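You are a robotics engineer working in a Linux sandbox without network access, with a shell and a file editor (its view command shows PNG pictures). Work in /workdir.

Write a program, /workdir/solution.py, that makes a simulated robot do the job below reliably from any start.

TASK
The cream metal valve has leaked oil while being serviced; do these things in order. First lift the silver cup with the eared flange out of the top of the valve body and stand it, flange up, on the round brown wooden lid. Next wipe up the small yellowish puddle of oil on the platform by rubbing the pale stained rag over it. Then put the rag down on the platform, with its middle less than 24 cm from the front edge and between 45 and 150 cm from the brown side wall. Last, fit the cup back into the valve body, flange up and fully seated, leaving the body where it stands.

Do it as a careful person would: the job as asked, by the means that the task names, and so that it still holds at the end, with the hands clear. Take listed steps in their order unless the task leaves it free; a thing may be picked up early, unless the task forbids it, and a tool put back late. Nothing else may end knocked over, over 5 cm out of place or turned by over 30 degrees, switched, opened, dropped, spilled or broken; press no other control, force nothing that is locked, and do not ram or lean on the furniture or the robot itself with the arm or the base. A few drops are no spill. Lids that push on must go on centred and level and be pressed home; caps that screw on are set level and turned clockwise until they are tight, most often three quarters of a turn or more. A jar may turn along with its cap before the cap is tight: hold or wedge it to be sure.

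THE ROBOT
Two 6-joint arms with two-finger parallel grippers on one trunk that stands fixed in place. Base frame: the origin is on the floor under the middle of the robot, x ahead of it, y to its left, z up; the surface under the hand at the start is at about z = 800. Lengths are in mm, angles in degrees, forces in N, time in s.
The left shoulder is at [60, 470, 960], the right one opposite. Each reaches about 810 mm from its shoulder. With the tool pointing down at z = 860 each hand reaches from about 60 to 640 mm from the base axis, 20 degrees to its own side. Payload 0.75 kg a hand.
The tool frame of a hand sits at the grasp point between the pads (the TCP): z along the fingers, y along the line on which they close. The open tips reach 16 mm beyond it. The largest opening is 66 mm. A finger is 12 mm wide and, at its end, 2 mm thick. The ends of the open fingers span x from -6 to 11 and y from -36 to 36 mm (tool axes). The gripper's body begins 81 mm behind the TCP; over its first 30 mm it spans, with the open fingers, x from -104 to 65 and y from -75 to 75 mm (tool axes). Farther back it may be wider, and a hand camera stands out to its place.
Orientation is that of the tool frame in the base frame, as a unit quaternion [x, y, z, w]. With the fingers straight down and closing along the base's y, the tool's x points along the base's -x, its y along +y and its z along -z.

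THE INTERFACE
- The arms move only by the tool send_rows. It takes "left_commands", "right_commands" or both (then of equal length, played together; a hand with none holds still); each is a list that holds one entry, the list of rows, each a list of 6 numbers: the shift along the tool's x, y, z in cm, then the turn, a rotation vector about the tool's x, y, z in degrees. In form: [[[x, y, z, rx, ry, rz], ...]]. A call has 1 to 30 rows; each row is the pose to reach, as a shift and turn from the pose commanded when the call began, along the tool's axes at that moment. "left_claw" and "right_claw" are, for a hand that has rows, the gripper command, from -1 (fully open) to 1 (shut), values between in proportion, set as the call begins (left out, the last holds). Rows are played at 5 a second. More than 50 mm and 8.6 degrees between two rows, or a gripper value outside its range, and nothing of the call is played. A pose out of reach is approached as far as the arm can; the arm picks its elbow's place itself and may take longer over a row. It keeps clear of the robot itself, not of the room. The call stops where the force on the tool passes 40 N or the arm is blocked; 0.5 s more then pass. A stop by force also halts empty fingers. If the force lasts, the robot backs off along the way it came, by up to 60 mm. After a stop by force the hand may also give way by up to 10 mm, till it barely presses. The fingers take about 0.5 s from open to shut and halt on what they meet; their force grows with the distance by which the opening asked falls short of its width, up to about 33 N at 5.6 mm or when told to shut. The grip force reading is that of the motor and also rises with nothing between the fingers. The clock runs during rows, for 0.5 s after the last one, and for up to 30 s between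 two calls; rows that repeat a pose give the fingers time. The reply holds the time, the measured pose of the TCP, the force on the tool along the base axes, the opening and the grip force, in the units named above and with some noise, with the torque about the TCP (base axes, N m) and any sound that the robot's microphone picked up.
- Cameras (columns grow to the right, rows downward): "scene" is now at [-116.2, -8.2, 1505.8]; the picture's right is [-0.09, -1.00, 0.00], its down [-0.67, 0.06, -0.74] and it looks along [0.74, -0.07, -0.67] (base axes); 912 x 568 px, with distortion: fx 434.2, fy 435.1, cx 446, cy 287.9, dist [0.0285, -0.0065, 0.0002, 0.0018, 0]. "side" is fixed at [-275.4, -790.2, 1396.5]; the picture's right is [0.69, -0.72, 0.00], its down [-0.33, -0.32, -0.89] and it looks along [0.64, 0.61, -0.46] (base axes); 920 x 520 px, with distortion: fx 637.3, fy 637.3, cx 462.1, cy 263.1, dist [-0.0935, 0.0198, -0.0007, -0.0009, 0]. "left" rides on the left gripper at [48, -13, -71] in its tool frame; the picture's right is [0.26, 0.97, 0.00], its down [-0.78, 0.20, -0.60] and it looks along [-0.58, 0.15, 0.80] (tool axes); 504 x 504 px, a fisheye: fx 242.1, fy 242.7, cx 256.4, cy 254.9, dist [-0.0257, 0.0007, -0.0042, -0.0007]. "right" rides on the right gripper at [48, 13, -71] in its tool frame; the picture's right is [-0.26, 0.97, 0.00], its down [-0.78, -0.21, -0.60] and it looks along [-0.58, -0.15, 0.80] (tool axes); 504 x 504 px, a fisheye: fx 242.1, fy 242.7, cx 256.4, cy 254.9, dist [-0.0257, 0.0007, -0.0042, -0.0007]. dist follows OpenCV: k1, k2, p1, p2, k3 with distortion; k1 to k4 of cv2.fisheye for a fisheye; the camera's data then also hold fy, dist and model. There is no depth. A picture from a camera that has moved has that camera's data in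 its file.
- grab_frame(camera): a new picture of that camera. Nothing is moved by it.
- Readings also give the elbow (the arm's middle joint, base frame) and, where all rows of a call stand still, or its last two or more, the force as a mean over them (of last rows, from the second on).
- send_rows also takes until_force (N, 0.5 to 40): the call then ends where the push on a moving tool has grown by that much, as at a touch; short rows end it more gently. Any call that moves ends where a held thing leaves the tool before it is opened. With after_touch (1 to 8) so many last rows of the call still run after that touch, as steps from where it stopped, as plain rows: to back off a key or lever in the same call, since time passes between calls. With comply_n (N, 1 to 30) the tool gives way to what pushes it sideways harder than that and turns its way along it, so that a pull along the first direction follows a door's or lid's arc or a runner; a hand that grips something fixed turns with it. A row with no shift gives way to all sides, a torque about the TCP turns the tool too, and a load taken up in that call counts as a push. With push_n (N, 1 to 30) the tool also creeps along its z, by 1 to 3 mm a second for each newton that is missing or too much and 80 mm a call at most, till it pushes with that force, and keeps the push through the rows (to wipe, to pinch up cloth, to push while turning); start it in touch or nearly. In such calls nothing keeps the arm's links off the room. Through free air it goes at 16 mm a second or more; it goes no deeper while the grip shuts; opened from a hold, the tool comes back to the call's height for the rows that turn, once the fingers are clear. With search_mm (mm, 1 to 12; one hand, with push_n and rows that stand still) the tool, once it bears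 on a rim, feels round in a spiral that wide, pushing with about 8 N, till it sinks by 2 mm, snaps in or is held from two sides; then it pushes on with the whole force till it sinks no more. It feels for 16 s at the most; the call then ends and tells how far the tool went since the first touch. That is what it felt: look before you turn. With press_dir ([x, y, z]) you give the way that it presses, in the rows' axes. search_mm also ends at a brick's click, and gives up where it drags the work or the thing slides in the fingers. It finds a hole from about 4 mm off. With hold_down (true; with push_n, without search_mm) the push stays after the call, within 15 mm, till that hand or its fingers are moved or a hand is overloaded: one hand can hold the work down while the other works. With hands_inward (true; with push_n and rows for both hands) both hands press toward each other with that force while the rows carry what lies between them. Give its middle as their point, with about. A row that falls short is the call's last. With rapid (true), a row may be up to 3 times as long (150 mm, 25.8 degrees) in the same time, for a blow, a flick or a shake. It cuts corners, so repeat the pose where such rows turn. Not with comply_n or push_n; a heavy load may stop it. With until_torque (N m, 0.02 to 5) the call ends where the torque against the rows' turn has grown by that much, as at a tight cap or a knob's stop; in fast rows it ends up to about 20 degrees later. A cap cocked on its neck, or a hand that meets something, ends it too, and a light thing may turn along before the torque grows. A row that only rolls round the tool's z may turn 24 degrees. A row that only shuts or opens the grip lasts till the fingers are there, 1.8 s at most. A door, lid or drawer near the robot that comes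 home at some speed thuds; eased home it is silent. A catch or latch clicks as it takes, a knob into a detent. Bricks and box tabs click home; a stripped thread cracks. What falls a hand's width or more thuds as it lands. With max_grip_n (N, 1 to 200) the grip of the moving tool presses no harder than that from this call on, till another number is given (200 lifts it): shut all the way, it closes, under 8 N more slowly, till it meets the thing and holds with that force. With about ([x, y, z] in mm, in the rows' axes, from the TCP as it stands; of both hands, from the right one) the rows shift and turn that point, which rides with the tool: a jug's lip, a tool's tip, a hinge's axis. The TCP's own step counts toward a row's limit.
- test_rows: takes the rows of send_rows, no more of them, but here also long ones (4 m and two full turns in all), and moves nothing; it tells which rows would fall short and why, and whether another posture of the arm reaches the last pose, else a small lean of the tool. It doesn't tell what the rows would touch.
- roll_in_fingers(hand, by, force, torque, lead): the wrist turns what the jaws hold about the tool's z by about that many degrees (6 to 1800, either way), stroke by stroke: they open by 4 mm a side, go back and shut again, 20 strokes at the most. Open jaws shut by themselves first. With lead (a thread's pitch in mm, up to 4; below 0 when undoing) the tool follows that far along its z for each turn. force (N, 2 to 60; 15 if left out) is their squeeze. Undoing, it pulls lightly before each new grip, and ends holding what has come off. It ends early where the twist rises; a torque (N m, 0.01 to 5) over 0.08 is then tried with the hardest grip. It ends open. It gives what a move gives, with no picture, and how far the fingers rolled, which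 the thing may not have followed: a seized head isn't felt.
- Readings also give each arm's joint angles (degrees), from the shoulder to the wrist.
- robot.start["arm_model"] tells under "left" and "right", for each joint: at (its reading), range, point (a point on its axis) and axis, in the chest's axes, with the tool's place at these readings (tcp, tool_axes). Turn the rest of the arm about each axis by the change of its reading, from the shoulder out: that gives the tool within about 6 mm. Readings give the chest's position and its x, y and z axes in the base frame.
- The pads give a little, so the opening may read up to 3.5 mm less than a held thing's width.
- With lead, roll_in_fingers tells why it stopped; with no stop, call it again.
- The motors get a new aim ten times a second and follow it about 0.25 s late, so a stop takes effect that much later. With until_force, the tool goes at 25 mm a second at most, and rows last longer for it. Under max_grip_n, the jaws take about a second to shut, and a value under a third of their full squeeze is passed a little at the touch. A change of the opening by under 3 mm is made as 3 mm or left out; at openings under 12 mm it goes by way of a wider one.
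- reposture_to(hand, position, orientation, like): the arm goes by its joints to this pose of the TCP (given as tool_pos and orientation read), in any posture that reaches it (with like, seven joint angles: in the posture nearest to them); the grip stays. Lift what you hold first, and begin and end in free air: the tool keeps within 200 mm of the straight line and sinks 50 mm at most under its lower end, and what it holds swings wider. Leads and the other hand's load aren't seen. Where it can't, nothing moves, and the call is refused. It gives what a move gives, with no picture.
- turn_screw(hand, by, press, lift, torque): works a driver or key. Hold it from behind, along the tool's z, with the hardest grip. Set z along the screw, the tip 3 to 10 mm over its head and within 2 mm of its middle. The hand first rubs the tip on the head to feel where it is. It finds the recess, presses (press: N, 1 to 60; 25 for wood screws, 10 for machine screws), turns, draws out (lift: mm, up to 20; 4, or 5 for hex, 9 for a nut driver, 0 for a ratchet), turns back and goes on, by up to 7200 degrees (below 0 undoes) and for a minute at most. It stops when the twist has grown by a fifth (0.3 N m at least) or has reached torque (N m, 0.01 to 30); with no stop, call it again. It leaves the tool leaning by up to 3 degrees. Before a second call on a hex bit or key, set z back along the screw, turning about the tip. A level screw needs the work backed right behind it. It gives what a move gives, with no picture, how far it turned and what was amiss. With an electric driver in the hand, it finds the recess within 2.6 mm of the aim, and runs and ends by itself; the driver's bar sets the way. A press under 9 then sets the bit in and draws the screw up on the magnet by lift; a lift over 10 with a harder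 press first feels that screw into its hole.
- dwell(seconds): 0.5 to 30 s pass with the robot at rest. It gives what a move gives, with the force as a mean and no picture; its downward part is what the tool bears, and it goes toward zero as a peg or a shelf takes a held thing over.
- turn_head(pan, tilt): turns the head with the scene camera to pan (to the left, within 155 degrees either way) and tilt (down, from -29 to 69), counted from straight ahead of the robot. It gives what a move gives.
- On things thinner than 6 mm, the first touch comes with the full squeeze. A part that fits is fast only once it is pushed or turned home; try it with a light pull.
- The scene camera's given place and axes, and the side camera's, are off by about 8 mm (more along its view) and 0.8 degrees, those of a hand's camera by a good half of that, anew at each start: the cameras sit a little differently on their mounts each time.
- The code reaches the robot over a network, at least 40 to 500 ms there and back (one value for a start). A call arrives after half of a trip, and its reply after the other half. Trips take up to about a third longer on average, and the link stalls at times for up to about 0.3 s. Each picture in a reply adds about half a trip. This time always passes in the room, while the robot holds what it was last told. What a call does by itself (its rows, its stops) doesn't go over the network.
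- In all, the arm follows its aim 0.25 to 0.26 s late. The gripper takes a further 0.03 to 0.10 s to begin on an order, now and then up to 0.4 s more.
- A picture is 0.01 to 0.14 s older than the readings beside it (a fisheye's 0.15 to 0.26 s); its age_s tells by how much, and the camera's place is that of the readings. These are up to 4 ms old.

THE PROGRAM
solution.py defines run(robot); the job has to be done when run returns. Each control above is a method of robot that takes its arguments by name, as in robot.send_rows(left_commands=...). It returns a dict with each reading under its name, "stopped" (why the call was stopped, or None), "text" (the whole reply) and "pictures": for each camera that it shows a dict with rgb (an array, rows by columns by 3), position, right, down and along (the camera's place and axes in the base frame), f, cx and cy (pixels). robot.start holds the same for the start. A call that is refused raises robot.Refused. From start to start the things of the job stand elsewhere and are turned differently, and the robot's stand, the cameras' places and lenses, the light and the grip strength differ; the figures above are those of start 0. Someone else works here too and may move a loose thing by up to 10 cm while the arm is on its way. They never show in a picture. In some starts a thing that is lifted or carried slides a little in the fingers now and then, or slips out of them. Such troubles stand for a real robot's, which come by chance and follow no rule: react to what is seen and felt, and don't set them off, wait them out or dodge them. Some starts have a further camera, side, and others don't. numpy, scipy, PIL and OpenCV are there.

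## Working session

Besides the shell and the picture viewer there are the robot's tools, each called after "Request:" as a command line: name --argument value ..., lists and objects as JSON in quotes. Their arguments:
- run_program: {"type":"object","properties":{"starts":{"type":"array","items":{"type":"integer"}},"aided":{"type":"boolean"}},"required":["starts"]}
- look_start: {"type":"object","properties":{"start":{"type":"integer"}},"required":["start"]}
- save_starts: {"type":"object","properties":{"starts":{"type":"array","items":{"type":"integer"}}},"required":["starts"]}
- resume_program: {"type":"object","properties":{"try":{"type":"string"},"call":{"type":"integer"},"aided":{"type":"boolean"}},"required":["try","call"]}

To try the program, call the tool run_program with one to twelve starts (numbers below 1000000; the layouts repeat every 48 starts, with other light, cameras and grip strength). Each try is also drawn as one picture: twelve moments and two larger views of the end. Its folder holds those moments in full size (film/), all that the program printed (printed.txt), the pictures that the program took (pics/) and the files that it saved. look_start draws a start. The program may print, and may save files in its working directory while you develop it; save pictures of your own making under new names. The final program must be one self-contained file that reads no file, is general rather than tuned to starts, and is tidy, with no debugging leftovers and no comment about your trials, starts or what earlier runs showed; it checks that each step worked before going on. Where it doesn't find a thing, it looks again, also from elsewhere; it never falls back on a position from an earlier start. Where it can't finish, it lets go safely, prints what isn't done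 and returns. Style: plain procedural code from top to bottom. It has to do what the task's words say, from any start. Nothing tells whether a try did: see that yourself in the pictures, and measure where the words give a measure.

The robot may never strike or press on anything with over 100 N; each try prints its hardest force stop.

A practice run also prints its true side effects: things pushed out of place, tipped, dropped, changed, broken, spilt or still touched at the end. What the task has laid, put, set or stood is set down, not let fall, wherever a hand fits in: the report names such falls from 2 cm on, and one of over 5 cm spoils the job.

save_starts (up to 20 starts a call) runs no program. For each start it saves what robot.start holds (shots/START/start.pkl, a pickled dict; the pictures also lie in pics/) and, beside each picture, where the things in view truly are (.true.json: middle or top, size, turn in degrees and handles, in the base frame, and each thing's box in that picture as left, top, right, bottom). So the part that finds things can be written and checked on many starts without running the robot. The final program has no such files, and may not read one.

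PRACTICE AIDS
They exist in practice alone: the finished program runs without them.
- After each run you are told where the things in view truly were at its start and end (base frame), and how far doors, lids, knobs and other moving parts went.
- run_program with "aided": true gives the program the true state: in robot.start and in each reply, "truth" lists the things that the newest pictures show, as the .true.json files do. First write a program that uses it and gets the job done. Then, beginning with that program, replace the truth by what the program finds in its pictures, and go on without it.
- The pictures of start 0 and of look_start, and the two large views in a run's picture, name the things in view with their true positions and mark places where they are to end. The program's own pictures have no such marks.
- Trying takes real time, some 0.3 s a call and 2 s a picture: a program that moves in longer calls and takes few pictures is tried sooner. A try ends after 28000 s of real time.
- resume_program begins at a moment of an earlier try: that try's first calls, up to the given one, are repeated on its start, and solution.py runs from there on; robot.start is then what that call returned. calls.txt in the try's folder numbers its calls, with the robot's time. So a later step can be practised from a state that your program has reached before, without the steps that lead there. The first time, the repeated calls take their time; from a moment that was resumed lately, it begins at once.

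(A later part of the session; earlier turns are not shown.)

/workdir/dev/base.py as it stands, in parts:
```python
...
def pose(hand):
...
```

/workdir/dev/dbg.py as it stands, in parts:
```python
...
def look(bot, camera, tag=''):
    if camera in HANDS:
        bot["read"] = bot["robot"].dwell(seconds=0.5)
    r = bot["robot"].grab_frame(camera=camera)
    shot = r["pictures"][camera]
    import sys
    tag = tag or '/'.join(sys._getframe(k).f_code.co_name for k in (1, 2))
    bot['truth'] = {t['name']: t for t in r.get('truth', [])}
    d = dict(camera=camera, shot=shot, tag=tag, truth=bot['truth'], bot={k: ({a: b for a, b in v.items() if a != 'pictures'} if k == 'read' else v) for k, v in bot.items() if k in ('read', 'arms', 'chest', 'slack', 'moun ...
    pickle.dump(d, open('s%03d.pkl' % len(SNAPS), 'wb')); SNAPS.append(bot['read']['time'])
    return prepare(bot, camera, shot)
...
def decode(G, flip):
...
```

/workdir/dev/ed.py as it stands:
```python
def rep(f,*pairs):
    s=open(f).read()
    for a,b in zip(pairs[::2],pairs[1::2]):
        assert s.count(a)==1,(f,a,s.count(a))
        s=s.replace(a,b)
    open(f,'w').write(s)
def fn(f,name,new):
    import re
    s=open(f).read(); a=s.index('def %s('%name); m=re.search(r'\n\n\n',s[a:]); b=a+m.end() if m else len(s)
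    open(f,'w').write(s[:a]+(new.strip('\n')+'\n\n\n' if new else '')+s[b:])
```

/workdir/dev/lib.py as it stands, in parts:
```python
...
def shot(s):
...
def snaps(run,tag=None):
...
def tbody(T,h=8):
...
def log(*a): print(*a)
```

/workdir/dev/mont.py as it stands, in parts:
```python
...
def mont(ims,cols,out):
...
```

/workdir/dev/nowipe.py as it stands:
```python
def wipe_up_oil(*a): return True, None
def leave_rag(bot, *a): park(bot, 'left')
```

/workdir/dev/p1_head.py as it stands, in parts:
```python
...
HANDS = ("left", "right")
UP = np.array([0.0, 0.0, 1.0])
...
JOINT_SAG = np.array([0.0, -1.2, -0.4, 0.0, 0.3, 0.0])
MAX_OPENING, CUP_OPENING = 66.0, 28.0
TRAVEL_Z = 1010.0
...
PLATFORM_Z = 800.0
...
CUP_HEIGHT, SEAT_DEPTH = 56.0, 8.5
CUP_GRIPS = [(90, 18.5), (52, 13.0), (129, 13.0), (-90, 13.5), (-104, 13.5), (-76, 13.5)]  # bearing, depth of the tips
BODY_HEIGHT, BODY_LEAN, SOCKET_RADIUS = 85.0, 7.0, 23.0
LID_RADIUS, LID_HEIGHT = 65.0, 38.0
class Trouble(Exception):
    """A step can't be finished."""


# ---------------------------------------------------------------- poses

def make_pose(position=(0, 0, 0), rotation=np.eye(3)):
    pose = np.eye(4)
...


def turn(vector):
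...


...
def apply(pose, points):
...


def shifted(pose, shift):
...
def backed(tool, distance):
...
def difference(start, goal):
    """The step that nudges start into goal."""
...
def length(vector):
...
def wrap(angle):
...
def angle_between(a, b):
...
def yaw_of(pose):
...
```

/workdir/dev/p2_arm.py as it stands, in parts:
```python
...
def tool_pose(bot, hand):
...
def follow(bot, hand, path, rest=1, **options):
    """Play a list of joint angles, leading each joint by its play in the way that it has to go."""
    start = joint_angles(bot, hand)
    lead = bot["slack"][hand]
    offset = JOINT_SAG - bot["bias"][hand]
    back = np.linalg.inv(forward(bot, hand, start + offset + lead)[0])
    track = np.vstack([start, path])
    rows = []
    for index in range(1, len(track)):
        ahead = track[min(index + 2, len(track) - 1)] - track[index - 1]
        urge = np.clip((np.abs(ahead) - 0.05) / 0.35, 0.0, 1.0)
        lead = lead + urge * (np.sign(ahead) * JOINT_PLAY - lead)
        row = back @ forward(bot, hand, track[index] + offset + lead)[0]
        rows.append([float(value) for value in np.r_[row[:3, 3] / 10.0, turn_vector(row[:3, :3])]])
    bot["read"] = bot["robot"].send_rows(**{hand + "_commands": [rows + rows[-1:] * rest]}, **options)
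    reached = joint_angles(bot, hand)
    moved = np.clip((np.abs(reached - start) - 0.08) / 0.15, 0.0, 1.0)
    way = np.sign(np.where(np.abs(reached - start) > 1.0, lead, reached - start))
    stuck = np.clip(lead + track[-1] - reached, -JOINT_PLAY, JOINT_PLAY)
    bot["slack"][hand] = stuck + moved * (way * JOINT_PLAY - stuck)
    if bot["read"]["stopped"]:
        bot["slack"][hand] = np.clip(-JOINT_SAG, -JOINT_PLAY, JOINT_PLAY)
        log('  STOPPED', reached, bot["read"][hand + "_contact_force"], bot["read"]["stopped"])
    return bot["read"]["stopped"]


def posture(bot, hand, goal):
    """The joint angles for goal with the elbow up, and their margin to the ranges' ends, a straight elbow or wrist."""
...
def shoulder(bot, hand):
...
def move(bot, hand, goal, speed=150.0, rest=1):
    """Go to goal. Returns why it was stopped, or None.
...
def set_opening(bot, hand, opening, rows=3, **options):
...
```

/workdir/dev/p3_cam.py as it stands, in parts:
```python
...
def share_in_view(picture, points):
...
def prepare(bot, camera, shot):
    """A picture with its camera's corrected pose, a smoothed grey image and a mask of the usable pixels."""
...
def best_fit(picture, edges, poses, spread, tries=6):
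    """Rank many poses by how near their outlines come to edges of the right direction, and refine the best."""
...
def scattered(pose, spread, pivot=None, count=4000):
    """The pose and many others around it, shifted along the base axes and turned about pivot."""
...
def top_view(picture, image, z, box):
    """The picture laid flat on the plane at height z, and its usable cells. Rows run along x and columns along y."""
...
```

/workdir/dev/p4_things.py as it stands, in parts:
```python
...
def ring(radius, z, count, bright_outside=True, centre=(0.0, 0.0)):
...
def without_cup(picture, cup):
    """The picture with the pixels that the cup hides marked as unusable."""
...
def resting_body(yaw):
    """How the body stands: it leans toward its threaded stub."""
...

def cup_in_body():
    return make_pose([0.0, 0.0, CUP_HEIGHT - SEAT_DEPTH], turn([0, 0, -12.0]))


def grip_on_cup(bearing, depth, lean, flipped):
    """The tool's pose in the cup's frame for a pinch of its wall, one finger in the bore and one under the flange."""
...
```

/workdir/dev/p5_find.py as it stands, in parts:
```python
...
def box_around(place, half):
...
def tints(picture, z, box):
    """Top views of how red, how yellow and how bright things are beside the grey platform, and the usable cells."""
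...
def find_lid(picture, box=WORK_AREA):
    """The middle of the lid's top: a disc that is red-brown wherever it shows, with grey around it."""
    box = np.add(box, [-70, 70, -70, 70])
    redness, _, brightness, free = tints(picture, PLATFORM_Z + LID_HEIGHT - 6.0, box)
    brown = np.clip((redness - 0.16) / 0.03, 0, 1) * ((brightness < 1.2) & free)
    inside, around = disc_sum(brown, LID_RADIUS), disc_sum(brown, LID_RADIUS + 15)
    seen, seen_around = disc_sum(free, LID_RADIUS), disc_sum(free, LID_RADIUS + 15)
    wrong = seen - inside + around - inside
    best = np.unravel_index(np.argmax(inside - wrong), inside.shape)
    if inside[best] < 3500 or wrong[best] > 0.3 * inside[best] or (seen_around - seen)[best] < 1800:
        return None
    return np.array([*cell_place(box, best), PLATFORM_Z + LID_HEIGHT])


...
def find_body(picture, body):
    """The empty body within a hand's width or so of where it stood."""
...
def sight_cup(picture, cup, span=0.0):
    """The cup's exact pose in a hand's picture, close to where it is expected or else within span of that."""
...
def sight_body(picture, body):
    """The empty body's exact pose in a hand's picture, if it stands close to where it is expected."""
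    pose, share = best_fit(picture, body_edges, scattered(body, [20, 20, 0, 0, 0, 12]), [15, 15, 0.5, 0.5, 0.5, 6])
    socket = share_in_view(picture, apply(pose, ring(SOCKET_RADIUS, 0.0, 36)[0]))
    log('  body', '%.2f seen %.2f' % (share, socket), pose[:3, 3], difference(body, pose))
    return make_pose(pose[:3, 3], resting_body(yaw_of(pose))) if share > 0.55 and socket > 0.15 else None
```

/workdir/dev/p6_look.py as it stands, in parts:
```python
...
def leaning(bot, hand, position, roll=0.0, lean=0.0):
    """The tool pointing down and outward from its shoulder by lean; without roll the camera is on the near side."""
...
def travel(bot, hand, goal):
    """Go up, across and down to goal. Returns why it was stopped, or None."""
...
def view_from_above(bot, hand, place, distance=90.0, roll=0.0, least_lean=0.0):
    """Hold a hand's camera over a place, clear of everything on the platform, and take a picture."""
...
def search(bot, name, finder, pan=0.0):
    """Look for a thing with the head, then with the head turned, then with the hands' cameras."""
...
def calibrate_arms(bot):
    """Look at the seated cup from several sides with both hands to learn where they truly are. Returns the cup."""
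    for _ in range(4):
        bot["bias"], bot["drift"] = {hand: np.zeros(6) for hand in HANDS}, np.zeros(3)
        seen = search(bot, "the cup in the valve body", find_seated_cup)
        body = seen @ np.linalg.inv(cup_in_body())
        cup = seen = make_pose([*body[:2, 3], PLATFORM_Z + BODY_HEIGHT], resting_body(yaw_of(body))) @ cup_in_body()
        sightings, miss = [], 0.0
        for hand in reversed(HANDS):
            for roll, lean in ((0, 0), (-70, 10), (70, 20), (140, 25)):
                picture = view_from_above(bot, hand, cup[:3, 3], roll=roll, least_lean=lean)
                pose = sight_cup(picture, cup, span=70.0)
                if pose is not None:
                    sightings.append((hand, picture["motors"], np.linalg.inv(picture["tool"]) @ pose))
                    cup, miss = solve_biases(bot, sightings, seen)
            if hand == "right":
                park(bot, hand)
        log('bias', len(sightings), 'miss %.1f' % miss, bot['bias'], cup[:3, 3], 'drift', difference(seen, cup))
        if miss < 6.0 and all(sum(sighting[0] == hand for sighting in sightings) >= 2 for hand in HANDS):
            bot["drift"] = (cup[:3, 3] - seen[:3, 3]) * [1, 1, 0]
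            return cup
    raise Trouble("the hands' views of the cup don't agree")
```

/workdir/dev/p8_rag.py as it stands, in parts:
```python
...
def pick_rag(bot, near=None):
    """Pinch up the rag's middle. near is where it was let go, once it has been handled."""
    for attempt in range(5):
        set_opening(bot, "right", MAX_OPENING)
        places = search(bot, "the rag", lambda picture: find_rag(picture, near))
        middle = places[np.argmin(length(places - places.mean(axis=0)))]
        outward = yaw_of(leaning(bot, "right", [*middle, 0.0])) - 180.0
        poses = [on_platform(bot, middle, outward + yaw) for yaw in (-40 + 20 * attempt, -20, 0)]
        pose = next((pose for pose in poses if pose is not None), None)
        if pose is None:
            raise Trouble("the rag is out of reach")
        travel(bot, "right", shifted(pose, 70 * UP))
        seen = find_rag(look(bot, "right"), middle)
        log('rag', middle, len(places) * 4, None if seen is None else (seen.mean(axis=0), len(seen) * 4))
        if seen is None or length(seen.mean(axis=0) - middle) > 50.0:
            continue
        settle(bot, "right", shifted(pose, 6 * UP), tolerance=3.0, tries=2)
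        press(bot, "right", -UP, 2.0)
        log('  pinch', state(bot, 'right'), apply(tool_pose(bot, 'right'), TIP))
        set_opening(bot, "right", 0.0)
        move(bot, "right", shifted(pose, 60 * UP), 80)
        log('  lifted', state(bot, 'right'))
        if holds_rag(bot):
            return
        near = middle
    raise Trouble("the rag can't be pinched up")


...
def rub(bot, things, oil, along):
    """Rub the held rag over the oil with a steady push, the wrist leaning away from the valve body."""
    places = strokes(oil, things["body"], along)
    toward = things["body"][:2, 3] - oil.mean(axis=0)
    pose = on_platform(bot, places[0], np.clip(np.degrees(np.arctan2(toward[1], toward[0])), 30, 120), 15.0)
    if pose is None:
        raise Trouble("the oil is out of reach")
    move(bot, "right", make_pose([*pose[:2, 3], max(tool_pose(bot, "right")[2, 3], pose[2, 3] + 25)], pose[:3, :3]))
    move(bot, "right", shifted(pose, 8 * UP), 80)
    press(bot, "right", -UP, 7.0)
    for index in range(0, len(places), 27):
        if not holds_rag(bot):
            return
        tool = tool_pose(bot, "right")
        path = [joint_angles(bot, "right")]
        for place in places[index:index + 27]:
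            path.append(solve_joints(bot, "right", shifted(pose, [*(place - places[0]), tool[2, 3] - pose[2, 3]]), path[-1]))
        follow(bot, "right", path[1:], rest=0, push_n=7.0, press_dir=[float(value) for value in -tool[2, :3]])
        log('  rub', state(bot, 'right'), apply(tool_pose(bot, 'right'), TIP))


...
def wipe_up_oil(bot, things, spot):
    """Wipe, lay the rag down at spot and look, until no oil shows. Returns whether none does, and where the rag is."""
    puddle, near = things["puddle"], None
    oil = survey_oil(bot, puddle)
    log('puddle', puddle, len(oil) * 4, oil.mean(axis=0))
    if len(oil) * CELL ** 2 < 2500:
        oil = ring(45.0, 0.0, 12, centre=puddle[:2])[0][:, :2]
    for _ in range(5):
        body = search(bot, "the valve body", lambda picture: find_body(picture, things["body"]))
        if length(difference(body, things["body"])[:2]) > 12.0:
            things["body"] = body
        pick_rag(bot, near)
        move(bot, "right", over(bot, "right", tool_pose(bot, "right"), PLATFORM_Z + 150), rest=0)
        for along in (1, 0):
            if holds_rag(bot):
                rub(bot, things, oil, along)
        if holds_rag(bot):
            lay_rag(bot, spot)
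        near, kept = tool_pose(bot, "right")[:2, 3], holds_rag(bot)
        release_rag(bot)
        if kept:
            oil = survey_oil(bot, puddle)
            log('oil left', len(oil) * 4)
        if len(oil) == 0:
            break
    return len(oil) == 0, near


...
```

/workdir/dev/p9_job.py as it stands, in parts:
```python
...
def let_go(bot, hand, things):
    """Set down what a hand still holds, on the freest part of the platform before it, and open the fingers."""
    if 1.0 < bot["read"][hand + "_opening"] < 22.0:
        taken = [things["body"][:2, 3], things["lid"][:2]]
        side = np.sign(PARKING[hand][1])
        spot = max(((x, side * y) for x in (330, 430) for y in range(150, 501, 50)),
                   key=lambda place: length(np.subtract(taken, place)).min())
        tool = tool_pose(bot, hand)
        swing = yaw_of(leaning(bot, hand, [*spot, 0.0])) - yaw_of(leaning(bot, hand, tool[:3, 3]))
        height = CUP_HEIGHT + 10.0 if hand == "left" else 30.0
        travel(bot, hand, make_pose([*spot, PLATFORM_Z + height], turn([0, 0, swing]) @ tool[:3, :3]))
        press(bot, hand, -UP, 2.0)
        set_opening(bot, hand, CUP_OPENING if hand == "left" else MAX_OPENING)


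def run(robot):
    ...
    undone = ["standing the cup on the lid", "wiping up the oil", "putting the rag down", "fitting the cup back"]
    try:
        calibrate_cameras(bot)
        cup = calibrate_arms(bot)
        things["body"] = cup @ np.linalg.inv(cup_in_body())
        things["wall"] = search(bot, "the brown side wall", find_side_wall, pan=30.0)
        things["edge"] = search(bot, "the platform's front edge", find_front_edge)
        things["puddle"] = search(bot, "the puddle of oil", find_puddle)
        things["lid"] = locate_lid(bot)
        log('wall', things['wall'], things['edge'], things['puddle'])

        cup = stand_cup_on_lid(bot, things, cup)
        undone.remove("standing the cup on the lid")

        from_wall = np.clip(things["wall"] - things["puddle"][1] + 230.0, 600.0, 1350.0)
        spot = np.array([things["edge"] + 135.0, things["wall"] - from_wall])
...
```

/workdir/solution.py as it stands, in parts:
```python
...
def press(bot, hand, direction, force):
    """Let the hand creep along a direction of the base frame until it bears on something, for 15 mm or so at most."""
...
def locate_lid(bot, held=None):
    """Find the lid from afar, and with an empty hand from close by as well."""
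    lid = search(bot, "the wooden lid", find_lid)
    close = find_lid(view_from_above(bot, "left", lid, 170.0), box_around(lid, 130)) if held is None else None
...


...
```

```bash
cd /workdir/dev; cat > p7_cup.py <<'E'
# ---------------------------------------------------------------- the cup

def reach_margin(bot, tool):
    """The left arm's least margin at this pose and on the ways into it and out of it."""
    return min(posture(bot, "left", pose)[1] for pose in (tool, shifted(tool, 35 * UP), backed(tool, 60)))


def clearance(tool, things):
    """How far the half-open gripper stays from the platform, the valve body and the lid."""
    sections = (((-2, 9), 20, 16), ((-18, 18), 40, -30), ((30, 70), 35, -60), ((-104, 0, 65), 75, -81))
    points = apply(tool, [(x, y, z) for xs, half, z in sections for x in xs for y in (-half, 0, half)])
    gaps = [points[:, 2] - PLATFORM_Z]
    for top, radius in ((things["body"][:3, 3] + 5 * UP, 62.0), (things["lid"], LID_RADIUS)):
        gaps.append(np.maximum(length(points[:, :2] - top[:2]) - radius, points[:, 2] - top[2]))
    return np.min(gaps)


def choose_grip(bot, things, cup):
    """The most comfortable pinch that reaches the cup, and if possible the valve body's seat as well."""
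    seat = things["body"] @ cup_in_body()
    choices = []
    for rank, (bearing, depth) in enumerate(CUP_GRIPS):
        for flipped in (False, True):
            for lean in (0, 10, -10, 20, 30):
                grip = grip_on_cup(bearing, depth, -lean if flipped else lean, flipped)
                margin, gap = reach_margin(bot, cup @ grip), clearance(cup @ grip, things)
                if margin > 2 and gap > 4:
                    seat_margin = np.clip(reach_margin(bot, seat @ grip), -10, 20)
                    awkward = 0.25 * abs(lean) + 0.1 * abs(posture(bot, "left", cup @ grip)[0][3]) + rank
                    choices.append((1.5 * (min(margin, 20) + seat_margin) + min(gap, 12) - awkward, grip))
    if not choices:
        raise Trouble("the cup is out of reach")
    return max(choices, key=lambda choice: choice[0])[1]


def reachable_spin(bot, goal, held):
    """The held cup's goal, turned about its own axis no further than the arm needs."""
    for needed in (7, 1):
        for spin in sorted(range(-180, 180, 10), key=abs):
            spun = goal @ make_pose(rotation=turn([0, 0, spin]))
            if reach_margin(bot, spun @ np.linalg.inv(held)) > needed:
                return spun
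    raise Trouble("the cup's place is out of reach")


def glide(bot, tool, way, distances):
    """Take the left hand along a line through tool in short steps, each of which makes up for the last one's miss."""
    for distance in distances:
        goal = shifted(tool, distance * way)
        move(bot, "left", goal, 12.0 + 0.6 * length(goal[:3, 3] - tool_pose(bot, "left")[:3, 3]))


def open_and_back_off(bot):
    tool = tool_pose(bot, "left")
    set_opening(bot, "left", CUP_OPENING)
    glide(bot, shifted(tool, 3 * UP), -tool[:3, 2], (4, 12, 28, 55))


def look_at_held_cup(bot, held):
    """The cup's pose in the tool frame, and the picture of what shows around it."""
    picture = look(bot, "left")
    if picture["opening"] < 2.0:
        raise Mishap("The cup has slipped out of the fingers.")
    tool = picture["tool"]
    for spread in ([2, 2, 2, 5, 5, 5], [5, 5, 5, 15, 15, 15], [10, 10, 10, 35, 35, 25]):
        cup, share = best_fit(picture, cup_edges, scattered(tool @ held, spread, tool[:3, 3]), [20] * 6)
        if share > 0.62:
            break
    log('  held', '%.2f' % share, picture['opening'], cup[:3, 3], difference(tool @ held, cup))
    if share > 0.5:
        held = np.linalg.inv(tool) @ cup
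    return held, without_cup(picture, tool @ held)


def pick_cup(bot, things, cup):
    """Close in on the cup, pinch it and lift it. Returns its pose in the tool frame."""
    grip = choose_grip(bot, things, cup)
    log('pick', decode(grip, int((grip[:3, 1] @ grip[:3, 3]) < 0)), posture(bot, 'left', cup @ grip))
    set_opening(bot, "left", CUP_OPENING)
    if travel(bot, "left", backed(cup @ grip, 85)):
        raise Mishap("The hand was stopped on its way to the cup.")
    for distances, allowed in (((70,), 25.0), ((48, 34), 6.0), ((19, 8), 5.0)):
        tool = cup @ grip
        glide(bot, tool, -tool[:3, 2], distances)
        expected, cup = cup, sight_cup(look(bot, "left"), cup)
        if cup is None or length(cup[:3, 3] - expected[:3, 3]) > allowed:
            raise Mishap("The cup isn't where it was.")
    settle(bot, "left", cup @ grip, tolerance=1.3, speed=20.0)
    log('  at grip', difference(cup @ grip, tool_pose(bot, 'left')))
    if length(difference(tool_pose(bot, "left"), cup @ grip)[:3]) > 6.0 or set_opening(bot, "left", 0.0) < 3.0:
        raise Mishap("The fingers have missed the cup.")
    glide(bot, tool_pose(bot, "left"), cup[:3, 2] if cup[2, 2] > 0.95 else UP, (5, 14, 35))
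    return np.linalg.inv(grip)


def hover(bot, goal, held, rim):
    """Hold the cup above goal, as far to one side as it takes to see rim past it, and look."""
    held, picture = look_at_held_cup(bot, held)
    above = shifted(reachable_spin(bot, goal, held), 70 * UP) @ np.linalg.inv(held)
    choices = []
    for aside in ((x, y, 0) for x in range(-60, 61, 20) for y in range(-60, 61, 20)):
        tool = shifted(above, aside)
        seen = share_in_view(picture, apply(picture["tool"] @ np.linalg.inv(tool), rim))
        choices.append((min(posture(bot, "left", tool)[1], 12) + 40 * min(seen, 0.7) - 0.06 * length(aside), tool))
    travel(bot, "left", max(choices, key=lambda choice: choice[0])[1])
    return look_at_held_cup(bot, held)


def poise(bot, goal, held):
    """Bring the cup down to a little above goal. Returns its pose in the tool frame and whether it has kept it."""
    glide(bot, goal @ np.linalg.inv(held), goal[:3, 2], (40, 26))
    before, held = held, look_at_held_cup(bot, held)[0]
    return held, length(apply(held, -CUP_HEIGHT * UP) - apply(before, -CUP_HEIGHT * UP)) < 4.0


def place_error(cup, goal):
    """How far the cup's foot is beside its goal and above it, and how far the cup is cocked."""
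    foot = apply(np.linalg.inv(goal) @ cup, -CUP_HEIGHT * UP)
    return length(foot[:2]), foot[2] + CUP_HEIGHT, angle_between(cup[:3, 2], goal[:3, 2])


def carry_to_lid(bot, things, held):
    """Take the held cup over the lid and lower it until the lid bears it. Returns its pose in the tool frame."""
    for _ in range(8):
        lid, tool = things["lid"], tool_pose(bot, "left")
        swing = yaw_of(leaning(bot, "left", lid)) - yaw_of(leaning(bot, "left", tool[:3, 3]))
        goal = make_pose(lid + CUP_HEIGHT * UP, turn([0, 0, yaw_of(tool @ held) + swing]))
        held, picture = hover(bot, goal, held, ring(LID_RADIUS, lid[2], 36, centre=lid[:2])[0])
        seen = find_lid(picture, box_around(lid, 130))
        log('  lid seen', lid, seen)
        things["lid"] = search(bot, "the wooden lid", find_lid) if seen is None else seen
        if length(things["lid"] - lid) > 15.0:
            continue
        goal = reachable_spin(bot, shifted(goal, things["lid"] - lid), held)
        held, steady = poise(bot, goal, held)
        for height in (14, 6, 0, -5, -10) if steady else ():
            glide(bot, goal @ np.linalg.inv(held), UP, [height])
            log('  down', height, np.array(place_error(tool_pose(bot, "left") @ held, goal)))
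            if height <= 0 and place_error(tool_pose(bot, "left") @ held, goal)[1] > height + 2.5:
                return held
    raise Trouble("the cup can't be set down on the lid")


def carry_to_body(bot, things, held):
    """Take the held cup over the body and feel for the socket with light touches. Returns its pose in the tool frame."""
    touches = 0
    for _ in range(10):
        body = things["body"]
        held, picture = hover(bot, body @ cup_in_body(), held, apply(body, ring(SOCKET_RADIUS, 0.0, 36)[0]))
        seen = sight_body(picture, body)
        things["body"] = locate_body(bot, body) if seen is None else seen
        for _ in range(0 if seen is None else 3):
            aside = turn([0, 0, 137.5 * touches]) @ [0.6 * np.sqrt(touches), 0, 0] + [-0.2, 0.6, 0]
            goal = reachable_spin(bot, seen @ make_pose(aside) @ cup_in_body(), held)
            held, steady = poise(bot, goal, held)
            if not steady:
                break
            glide(bot, goal @ np.linalg.inv(held), goal[:3, 2], (18, 12, 7, 1.5))
            touches += 1
            log('  touch', touches, apply(np.linalg.inv(seen) @ tool_pose(bot, "left") @ held, -56 * UP), true_spigot(bot, tool_pose(bot, "left") @ held, seen))
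            if place_error(tool_pose(bot, "left") @ held, goal)[1] < 5.0:
                glide(bot, tool_pose(bot, "left"), goal[:3, 2], [-4])
                return held
    raise Trouble("the cup doesn't go into the socket")


def locate_body(bot, body):
    found = search(bot, "the valve body", lambda picture: find_body(picture, body))
    return standing_body(found)


def locate_cup(bot):
    """Find the cup anew, first from afar and then from close by."""
    set_opening(bot, "left", MAX_OPENING)
    for roll in (0, 90, -90):
        cup = search(bot, "the cup", find_cup)
        cup = sight_cup(view_from_above(bot, "left", cup[:3, 3], roll=roll), cup, span=120.0)
        if cup is not None:
            return cup
    raise Trouble("the cup can't be made out from close by")


def shift_cup(bot, things, cup, carry):
    """Pick the cup up, carry it and let it go. Returns where it is then, whatever has happened on the way."""
    try:
        held = carry(bot, things, pick_cup(bot, things, cup))
        cup = tool_pose(bot, "left") @ held
        open_and_back_off(bot)
        cup = sight_cup(look(bot, "left"), cup)
    except Mishap as mishap:
        print(mishap)
        log('MISHAP', mishap)
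        open_and_back_off(bot)
        cup = None
    return locate_cup(bot) if cup is None else cup


def stand_cup_on_lid(bot, things, cup):
    """Returns the cup's pose on the lid."""
    for _ in range(6):
        cup = shift_cup(bot, things, cup, carry_to_lid)
        things["lid"] = search(bot, "the wooden lid", lambda picture: find_lid(without_cup(picture, cup)))
        beside, above, cocked = place_error(cup, make_pose(things["lid"] + CUP_HEIGHT * UP))
        log('on lid?', np.array([beside, above, cocked]), things['lid'])
        if beside < 28.0 and abs(above) < 10.0 and cocked < 8.0:
            return cup
    raise Trouble("the cup doesn't stay on the lid")


def seat_cup(bot, things, cup):
    for _ in range(6):
        cup = shift_cup(bot, things, cup, carry_to_body)
        beside, above, cocked = place_error(cup, things["body"] @ cup_in_body())
        log('seated?', np.array([beside, above, cocked]))
        if beside < 15.0 and abs(above) < 4.0 and cocked < 5.0:
            return
    raise Trouble("the cup doesn't go home in the body")


E
python3 - <<'E'
from ed import *
rep('p1_head.py','''    """A step can't be finished."""
''','''    """A step can't be finished."""


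class Mishap(Exception):
    """An attempt has failed, and another can be made."""
''','MAX_OPENING, CUP_OPENING = 66.0, 28.0','MAX_OPENING, CUP_OPENING = 66.0, 36.0')
fn('p2_arm.py','settle','''
def settle(bot, hand, goal, tolerance, speed):
    """Go to goal and correct until the readings agree with it."""
    for _ in range(3):
        miss = difference(tool_pose(bot, hand), goal)
        if length(miss[:2]) < tolerance and abs(miss[2]) < 1.5 * tolerance and length(miss[3:]) < tolerance:
            break
        move(bot, hand, goal, speed)


def press_down(bot, hand, force):
    """Let the hand creep down until it bears on something, for 15 mm or so at most."""
    start = tool_pose(bot, hand)
    down = [float(value) for value in -start[2, :3]]
    gone = 0.0
    for count in range(4):
        bot["read"] = bot["robot"].send_rows(**{hand + "_commands": [[[0.0] * 6] * 5]}, push_n=force, press_dir=down)
        before, gone = gone, start[2, 3] - tool_pose(bot, hand)[2, 3]
        if count > 0 and gone - before < 0.6 or gone > 15.0:
            break
''')
rep('p8_rag.py','tolerance=3.0, tries=2)','tolerance=3.0, speed=60.0)','press(bot, "right", -UP, 2.0)','press_down(bot, "right", 2.0)','press(bot, "right", -UP, 7.0)','press_down(bot, "right", 7.0)',
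'''        body = search(bot, "the valve body", lambda picture: find_body(picture, things["body"]))
''','''        body = locate_body(bot, things["body"])
''')
rep('p9_job.py','press(bot, hand, -UP, 2.0)','press_down(bot, hand, 2.0)','locate_lid(bot)','search(bot, "the wooden lid", find_lid)')
rep('p4_things.py','''def cup_in_body():''','''def standing_body(pose):
    """The body as it stands on the platform, at the place of a measured pose."""
    return make_pose([*pose[:2, 3], PLATFORM_Z + BODY_HEIGHT], resting_body(yaw_of(pose)))


def cup_in_body():''')
rep('p5_find.py','make_pose(pose[:3, 3], resting_body(yaw_of(pose))) if','standing_body(pose) if')
rep('p6_look.py','''        body = seen @ np.linalg.inv(cup_in_body())
        cup = seen = make_pose([*body[:2, 3], PLATFORM_Z + BODY_HEIGHT], resting_body(yaw_of(body))) @ cup_in_body()
''','''        cup = seen = standing_body(seen @ np.linalg.inv(cup_in_body())) @ cup_in_body()
''')
rep('p2_arm.py','''    moved = np.clip((np.abs(reached''','''    log_follow(bot, hand, start, track[-1], reached, lead, rest, options)
    moved = np.clip((np.abs(reached''')
rep('dbg.py',"    pickle.dump(d, open('s%03d","""    f = sys._getframe(1)
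    while f and 'things' not in f.f_locals: f = f.f_back
    d['things'] = f and dict(f.f_locals['things'])
    pickle.dump(d, open('s%03d""")
open('dbg.py','a').write('''def log_follow(bot, hand, start, target, reached, lead, rest, options):
    if not options and not bot['read']['stopped']:
        with open('follow.txt', 'a') as f: print(*['%.3f' % v for v in np.r_[HANDS.index(hand), rest, bot['read'][hand + '_opening'], start, target, reached, bot['slack'][hand], lead, tool_pose(bot, hand)[:3, 3] - shoulder(bot, hand)]], file=f)
def true_spigot(bot, cup, body):
    T = {t['name']: t for t in bot['read'].get('truth', [])}
    if 'valve body seat' in T and 'flanged cup' in T:
        return body[:3, :3].T @ (np.array(T['flanged cup']['centre']) - 28 * cup[:3, 2] - T['valve body seat']['top']) + [1, 2.8, -8.5]
''')
E
./mk nowipe.py; cat > t5.py <<'E'
from lib import *
exec(open('dbg.py').read().split('def decode')[1].join(['def decode','']).split('def log_follow')[0])
np.set_printoptions(precision=0)
for run in ['014_start0','015_start19']:
    for p in snaps(run,'look/search'):
        T=p['truth']; c=T.get('flanged cup')
        if c and c['centre'][2]==866:
            cup=make_pose(np.add(c['centre'],[0,0,28]),turn([0,0,c['yaw']]))
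            print(run,p['n'],T['wooden lid']['centre'],find_lid(without_cup(p,cup)),p['bot']['drift'])
for s in range(36):
    bot,d,T=shot(s); body=tbody(T); cup=body@cup_in_body(); lid=np.array(T['wooden lid']['centre'])+[0,0,19]; things=dict(body=body,lid=lid)
    t=time.time(); g=choose_grip(bot,things,cup); held=np.linalg.inv(g); tool=cup@g
    swing = yaw_of(leaning(bot, "left", lid)) - yaw_of(leaning(bot, "left", tool[:3, 3]))
    goal = reachable_spin(bot,make_pose(lid + CUP_HEIGHT * UP, turn([0, 0, yaw_of(tool @ held) + swing])),held)
    g2=choose_grip(bot,things,goal); seat=reachable_spin(bot,cup,np.linalg.inv(g2))
    D=lambda g: decode(g,int((g[:3, 1] @ g[:3, 3]) < 0))[:3]
    p=prepare(bot,'scene',d['pictures']['scene'])
    print(s,D(g),posture(bot,'left',tool)[0][2:],posture(bot,'left',goal@g)[0][2:],D(g2),posture(bot,'left',goal@g2)[0][2:],posture(bot,'left',seat@g2)[0][2:],'spin %.0f'%wrap(yaw_of(seat)-yaw_of(cup)),'%.0f'%clearance(tool,things),'%.1fs'%(time.time()-t))
E
python3 t5.py
```

```text
014_start0 25 [361.0, 291.0, 819.0] [342. 280. 838.] [ 0. -1. -0.]
014_start0 26 [361.0, 291.0, 819.0] [346. 280. 838.] [ 0. -1. -0.]
014_start0 27 [361.0, 291.0, 819.0] [346. 280. 838.] [ 0. -1. -0.]
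014_start0 29 [361.0, 291.0, 819.0] [346. 280. 838.] [ 0. -1. -0.]
015_start19 36 [295.0, 269.0, 819.0] [278. 260. 838.] [-5.  5.  0.]
0 [129.   0. -10.] [ 80.  30.  76. -37.] [107.  32.  73. -52.] [-90.   1.   0.] [140. -46.  36.  -3.] [114. -49.  44.  -4.] spin 0 23 3.5s
1 [90.  1. -0.] [ 97.   0.  42. -88.] [ 129.   19.   18. -117.] [52.  0.  0.] [115.  41.  46.  -1.] [86. 28. 58. 31.] spin 0 19 4.1s
2 [129.   0.   0.] [ 86.  24.  83. -36.] [100.  25.  81. -47.] [129.   1.   0.] [102.  25.  80. 133.] [ 87.  24.  82. 144.] spin 0 24 3.0s
3 [90.  1. -0.] [  76.   21.   58. -140.] [ 119.   38.   30. -155.] [90.  0.  0.] [118.  38.  30.  24.] [75. 21. 58. 40.] spin 0 19 4.7s
4 [52.  1.  0.] [ 85. -28.  60.  -5.] [130. -40.  56.  24.] [52.  1.  0.] [130. -40.  56.  24.] [ 85. -28.  60.  -5.] spin 0 22 3.7s
5 [90.  1. -0.] [ 103.   19.   45. -130.] [ 135.   43.   27. -161.] [52.  0.  0.] [116.  39.  56. -17.] [81. 29. 73.  7.] spin 0 19 3.3s
6 [-76.   0.   0.] [78. 39. 51. 19.] [123.  43.  42.   0.] [-76.   0.   0.] [123.  43.  42.   0.] [78. 39. 51. 19.] spin 0 12 4.5s
7 [-90.   0.   0.] [119.  47.  32.  14.] [144.  46.  35.   5.] [-90.   0.   0.] [144.  46.  35.   5.] [119.  47.  32.  14.] spin 0 12 4.0s
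8 [-104.    0.   30.] [ 64.  -0.  29. 119.] [139.  77.  26.  22.] [-104.    0.   30.] [139.  77.  26.  22.] [ 64.  -0.  29. 119.] spin 0 11 5.6s
9 [-76.   0. -10.] [72. 41. 56.  2.] [119.  44.  45. -19.] [-76.   0. -10.] [119.  44.  45. -19.] [72. 41. 56.  2.] spin 0 11 5.5s
10 [90.  1. -0.] [  92.   17.   48. -127.] [ 149.   45.   28. -166.] [90.  0.  0.] [149.  46.  29.  12.] [91. 18. 48. 52.] spin 0 19 6.2s
11 [52.  1.  0.] [ 78. -27.  61. -10.] [118. -40.  55.  16.] [52.  1.  0.] [118. -40.  55.  16.] [ 78. -27.  61. -10.] spin 0 22 5.3s
12 [-76.   0. -10.] [76. 40. 50.  8.] [150.  47.  45. -29.] [-76.   0. -10.] [150.  47.  45. -29.] [76. 40. 50.  8.] spin 0 11 6.4s
13 [52.  1.  0.] [ 76.   1.  47. -80.] [127. -22.  20. -58.] [ 52.   1. -10.] [125. -43.  30. -33.] [ 73. -14.  51. -67.] spin 0 22 5.2s
14 [90.  0.  0.] [ 79. -18.  54. 138.] [143. -45.  28. 167.] [90.  1. -0.] [142. -46.  29. -12.] [ 78. -18.  55. -41.] spin 0 19 5.4s
15 [90.  0.  0.] [83. 27. 69.  5.] [134.  38.  58. -31.] [90.  0.  0.] [134.  38.  58. -31.] [83. 27. 69.  5.] spin 0 19 4.5s
16 [90.  1. -0.] [ 77. -24.  83.  25.] [117. -27.  73.  47.] [90.  1. -0.] [117. -27.  73.  47.] [ 77. -24.  83.  25.] spin 0 19 3.0s
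17 [52.  0.  0.] [ 67.  -1.  50. 103.] [156. -29.  22. 134.] [52.  0. 20.] [157.  57.  29.  31.] [70. 31. 50. 74.] spin 0 22 6.8s
18 [52.  1.  0.] [ 91. -29.  58.  -3.] [137. -39.  57.  27.] [52.  1.  0.] [137. -39.  57.  27.] [ 91. -29.  58.  -3.] spin 0 22 3.9s
19 [ 52.   1. -30.] [  72.   -5.   39. -120.] [156.  79.  26. 123.] [90.  0.  0.] [150.  46.  31.   8.] [61.  4. 56. 85.] spin 0 21 6.7s
20 [-104.    0.   10.] [116.  47.  37.  18.] [150.  47.  44.   3.] [-104.    0.   10.] [150.  47.  44.   3.] [116.  47.  37.  18.] spin 0 12 6.0s
21 [90.  0.  0.] [93.  0. 43. 93.] [139. -33.  19. 139.] [52.  0.  0.] [135.  43.  29.  17.] [82. 27. 59. 34.] spin 0 19 5.7s
22 [-90.   1.   0.] [ 83. -42.  57.  -8.] [113. -41.  49.   4.] [-90.   1.   0.] [113. -41.  49.   4.] [ 83. -42.  57.  -8.] spin 0 12 4.2s
23 [90.  1. 10.] [ 74.   2.  48. -70.] [154. -45.  24.  -4.] [90.  1. -0.] [149. -47.  38.   3.] [ 68. -12.  55. -59.] spin 0 18 6.0s
24 [52.  1.  0.] [ 94.   9.  41. -96.] [119.  -0.  20. -90.] [90.  1. -0.] [110. -40.  41. -11.] [ 83. -21.  55. -33.] spin 0 22 4.7s
25 [90.  1. -0.] [ 102.   21.   47. -137.] [ 129.   44.   31. -167.] [90.  0.  0.] [128.  44.  32.  12.] [101.  22.  48.  42.] spin 0 19 4.2s
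26 [90.  1. -0.] [ 100.   24.   51. -147.] [141.  42.  53. 155.] [90.  0.  0.] [140.  42.  53. -25.] [99. 24. 51. 33.] spin 0 19 5.2s
27 [52.  1. 10.] [ 57. -23.  59. -14.] [123. -45.  45.  22.] [52.  1. 10.] [123. -45.  45.  22.] [ 57. -23.  59. -14.] spin 0 21 7.2s
28 [52.  0.  0.] [ 77.  -7.  47. 115.] [146. -40.  25. 154.] [ 52.   1. -10.] [141. -49.  38. -11.] [ 71. -19.  56. -53.] spin 0 22 8.0s
29 [52.  1.  0.] [ 75. -29.  69.   4.] [127. -36.  62.  32.] [52.  1.  0.] [127. -36.  62.  32.] [ 75. -29.  69.   4.] spin 0 22 4.7s
30 [129.   1.   0.] [  70.    9.   53. -119.] [ 151.   42.   29. -161.] [129.   0.   0.] [150.  43.  29.  16.] [69. 10. 54. 60.] spin 0 24 7.8s
31 [90.  1. -0.] [ 109.   25.   48. -148.] [136.  42.  51. 158.] [52.  0.  0.] [115.  29.  72. -42.] [84. 28. 77. -4.] spin 0 19 6.2s
32 [-90.   1.   0.] [  98.   33.   30. -142.] [ 138.   41.   26. -158.] [-104.    0.    0.] [132.  45.  38.   2.] [91. 39. 42. 18.] spin 0 12 6.2s
33 [52.  0.  0.] [ 94. -19.  44. 141.] [147. -44.  29. 164.] [52.  1.  0.] [146. -44.  30. -14.] [ 93. -19.  45. -39.] spin 0 22 6.2s
34 [-90.   0.   0.] [90. 44. 55.  1.] [124.  42.  50. -13.] [-90.   0.   0.] [124.  42.  50. -13.] [90. 44. 55.  1.] spin 0 12 5.3s
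35 [52.  1.  0.] [ 72.   3.  49. -84.] [157. -21.  21. -59.] [ 52.   0. -10.] [155. -45.  32. 153.] [ 70. -12.  52. 108.] spin 0 22 7.3s
```

```bash
cd /workdir/dev; python3 - <<'E'
from lib import *
ims=[]
for run,n in [('014_start0',26),('015_start19',36),('015_start19',37),('015_start19',16)]:
    p=snaps(run)[n]; T=p['truth']; c=T.get('flanged cup')
    cup=make_pose(np.add(c['centre'],[0,0,28]),turn([0,0,c['yaw']])); q=without_cup(p,cup)
    box=box_around(T['wooden lid']['centre'],110)
    r,y,b,fr=tints(q,832,box); brown=np.clip((r-0.16)/0.03,0,1)
    im=cv2.resize(top_view(p,p['rgb'][:,:,::-1],832,box)[0].astype(np.uint8)[::-1,::-1],None,fx=3,fy=3); cv2.circle(im,(165,165),97,(0,255,0))
    m=cv2.resize((np.dstack([~fr,brown,brown])*255).astype(np.uint8)[::-1,::-1],None,fx=3,fy=3); cv2.circle(m,(165,165),97,(0,0,255))
    ims+=[im,m]; print(find_lid(q),T['wooden lid']['centre'])
mont(ims,4,'/tmp/a.png')
E
```

```text
[346. 280. 838.] [361.0, 291.0, 819.0]
[278. 260. 838.] [295.0, 269.0, 819.0]
[290. 268. 838.] [295.0, 269.0, 819.0]
[280. 262. 838.] [295.0, 269.0, 819.0]
```

View /tmp/a.png

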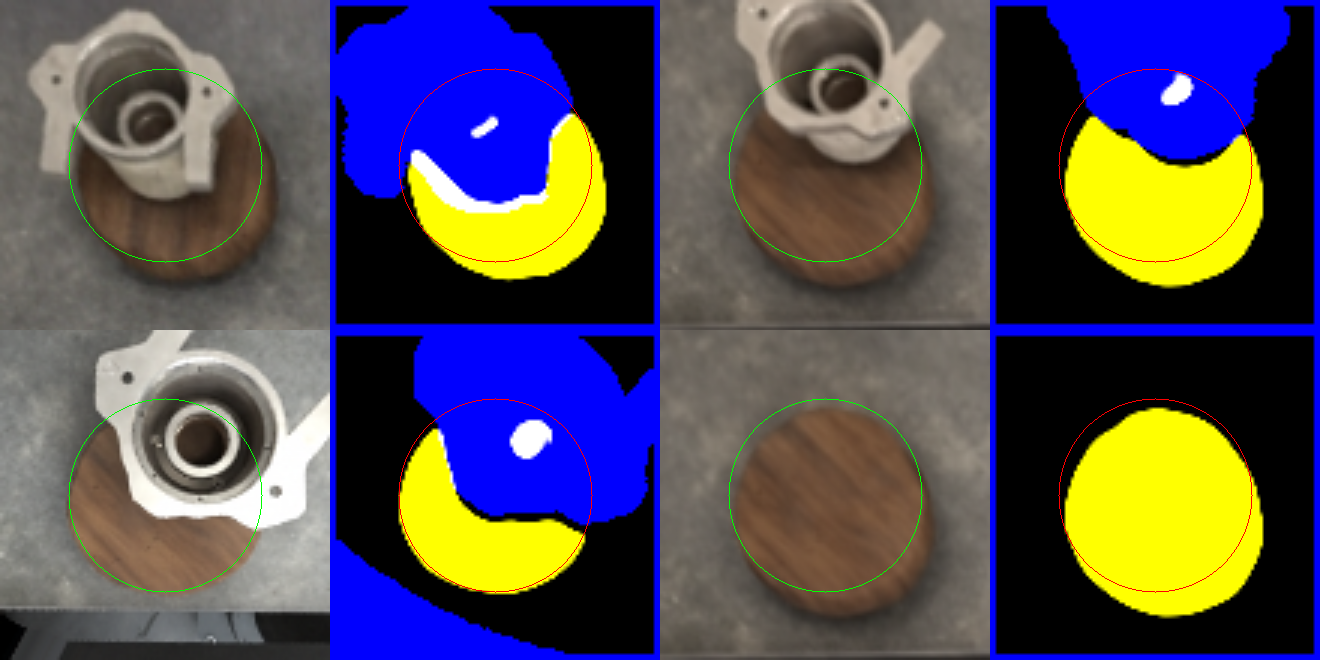

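```bash
cd /workdir/dev; python3 - <<'E'
from ed import *
rep('p5_find.py','''    redness, _, brightness, free = tints(picture, PLATFORM_Z + LID_HEIGHT - 6.0, box)
''','''    outline_z = PLATFORM_Z + LID_HEIGHT * (0.85 if "tool" in picture else 0.35)  # the head also sees the lid's side
    redness, _, brightness, free = tints(picture, outline_z, box)
''')
from lib import *
E=[]
for s in range(36):
    bot,d,T=shot(s); l=find_lid(prepare(bot,'scene',d['pictures']['scene']))
    if l is None: print(s,'none')
    else: E.append((l-T['wooden lid']['centre'])[:2])
print(np.mean(E,0),np.std(E,0))
for run,n in [('014_start0',26),('015_start19',36),('015_start19',37),('015_start19',16)]:
    p=snaps(run)[n]; T=p['truth']; c=T.get('flanged cup')
    cup=make_pose(np.add(c['centre'],[0,0,28]),turn([0,0,c['yaw']])); print(find_lid(without_cup(p,cup)),T['wooden lid']['centre'])
E
./mk nowipe.py
```

```text
[9.47 5.58] [11.92 10.39]
[358. 286. 838.] [361.0, 291.0, 819.0]
[288. 266. 838.] [295.0, 269.0, 819.0]
[292. 266. 838.] [295.0, 269.0, 819.0]
[292. 270. 838.] [295.0, 269.0, 819.0]
```

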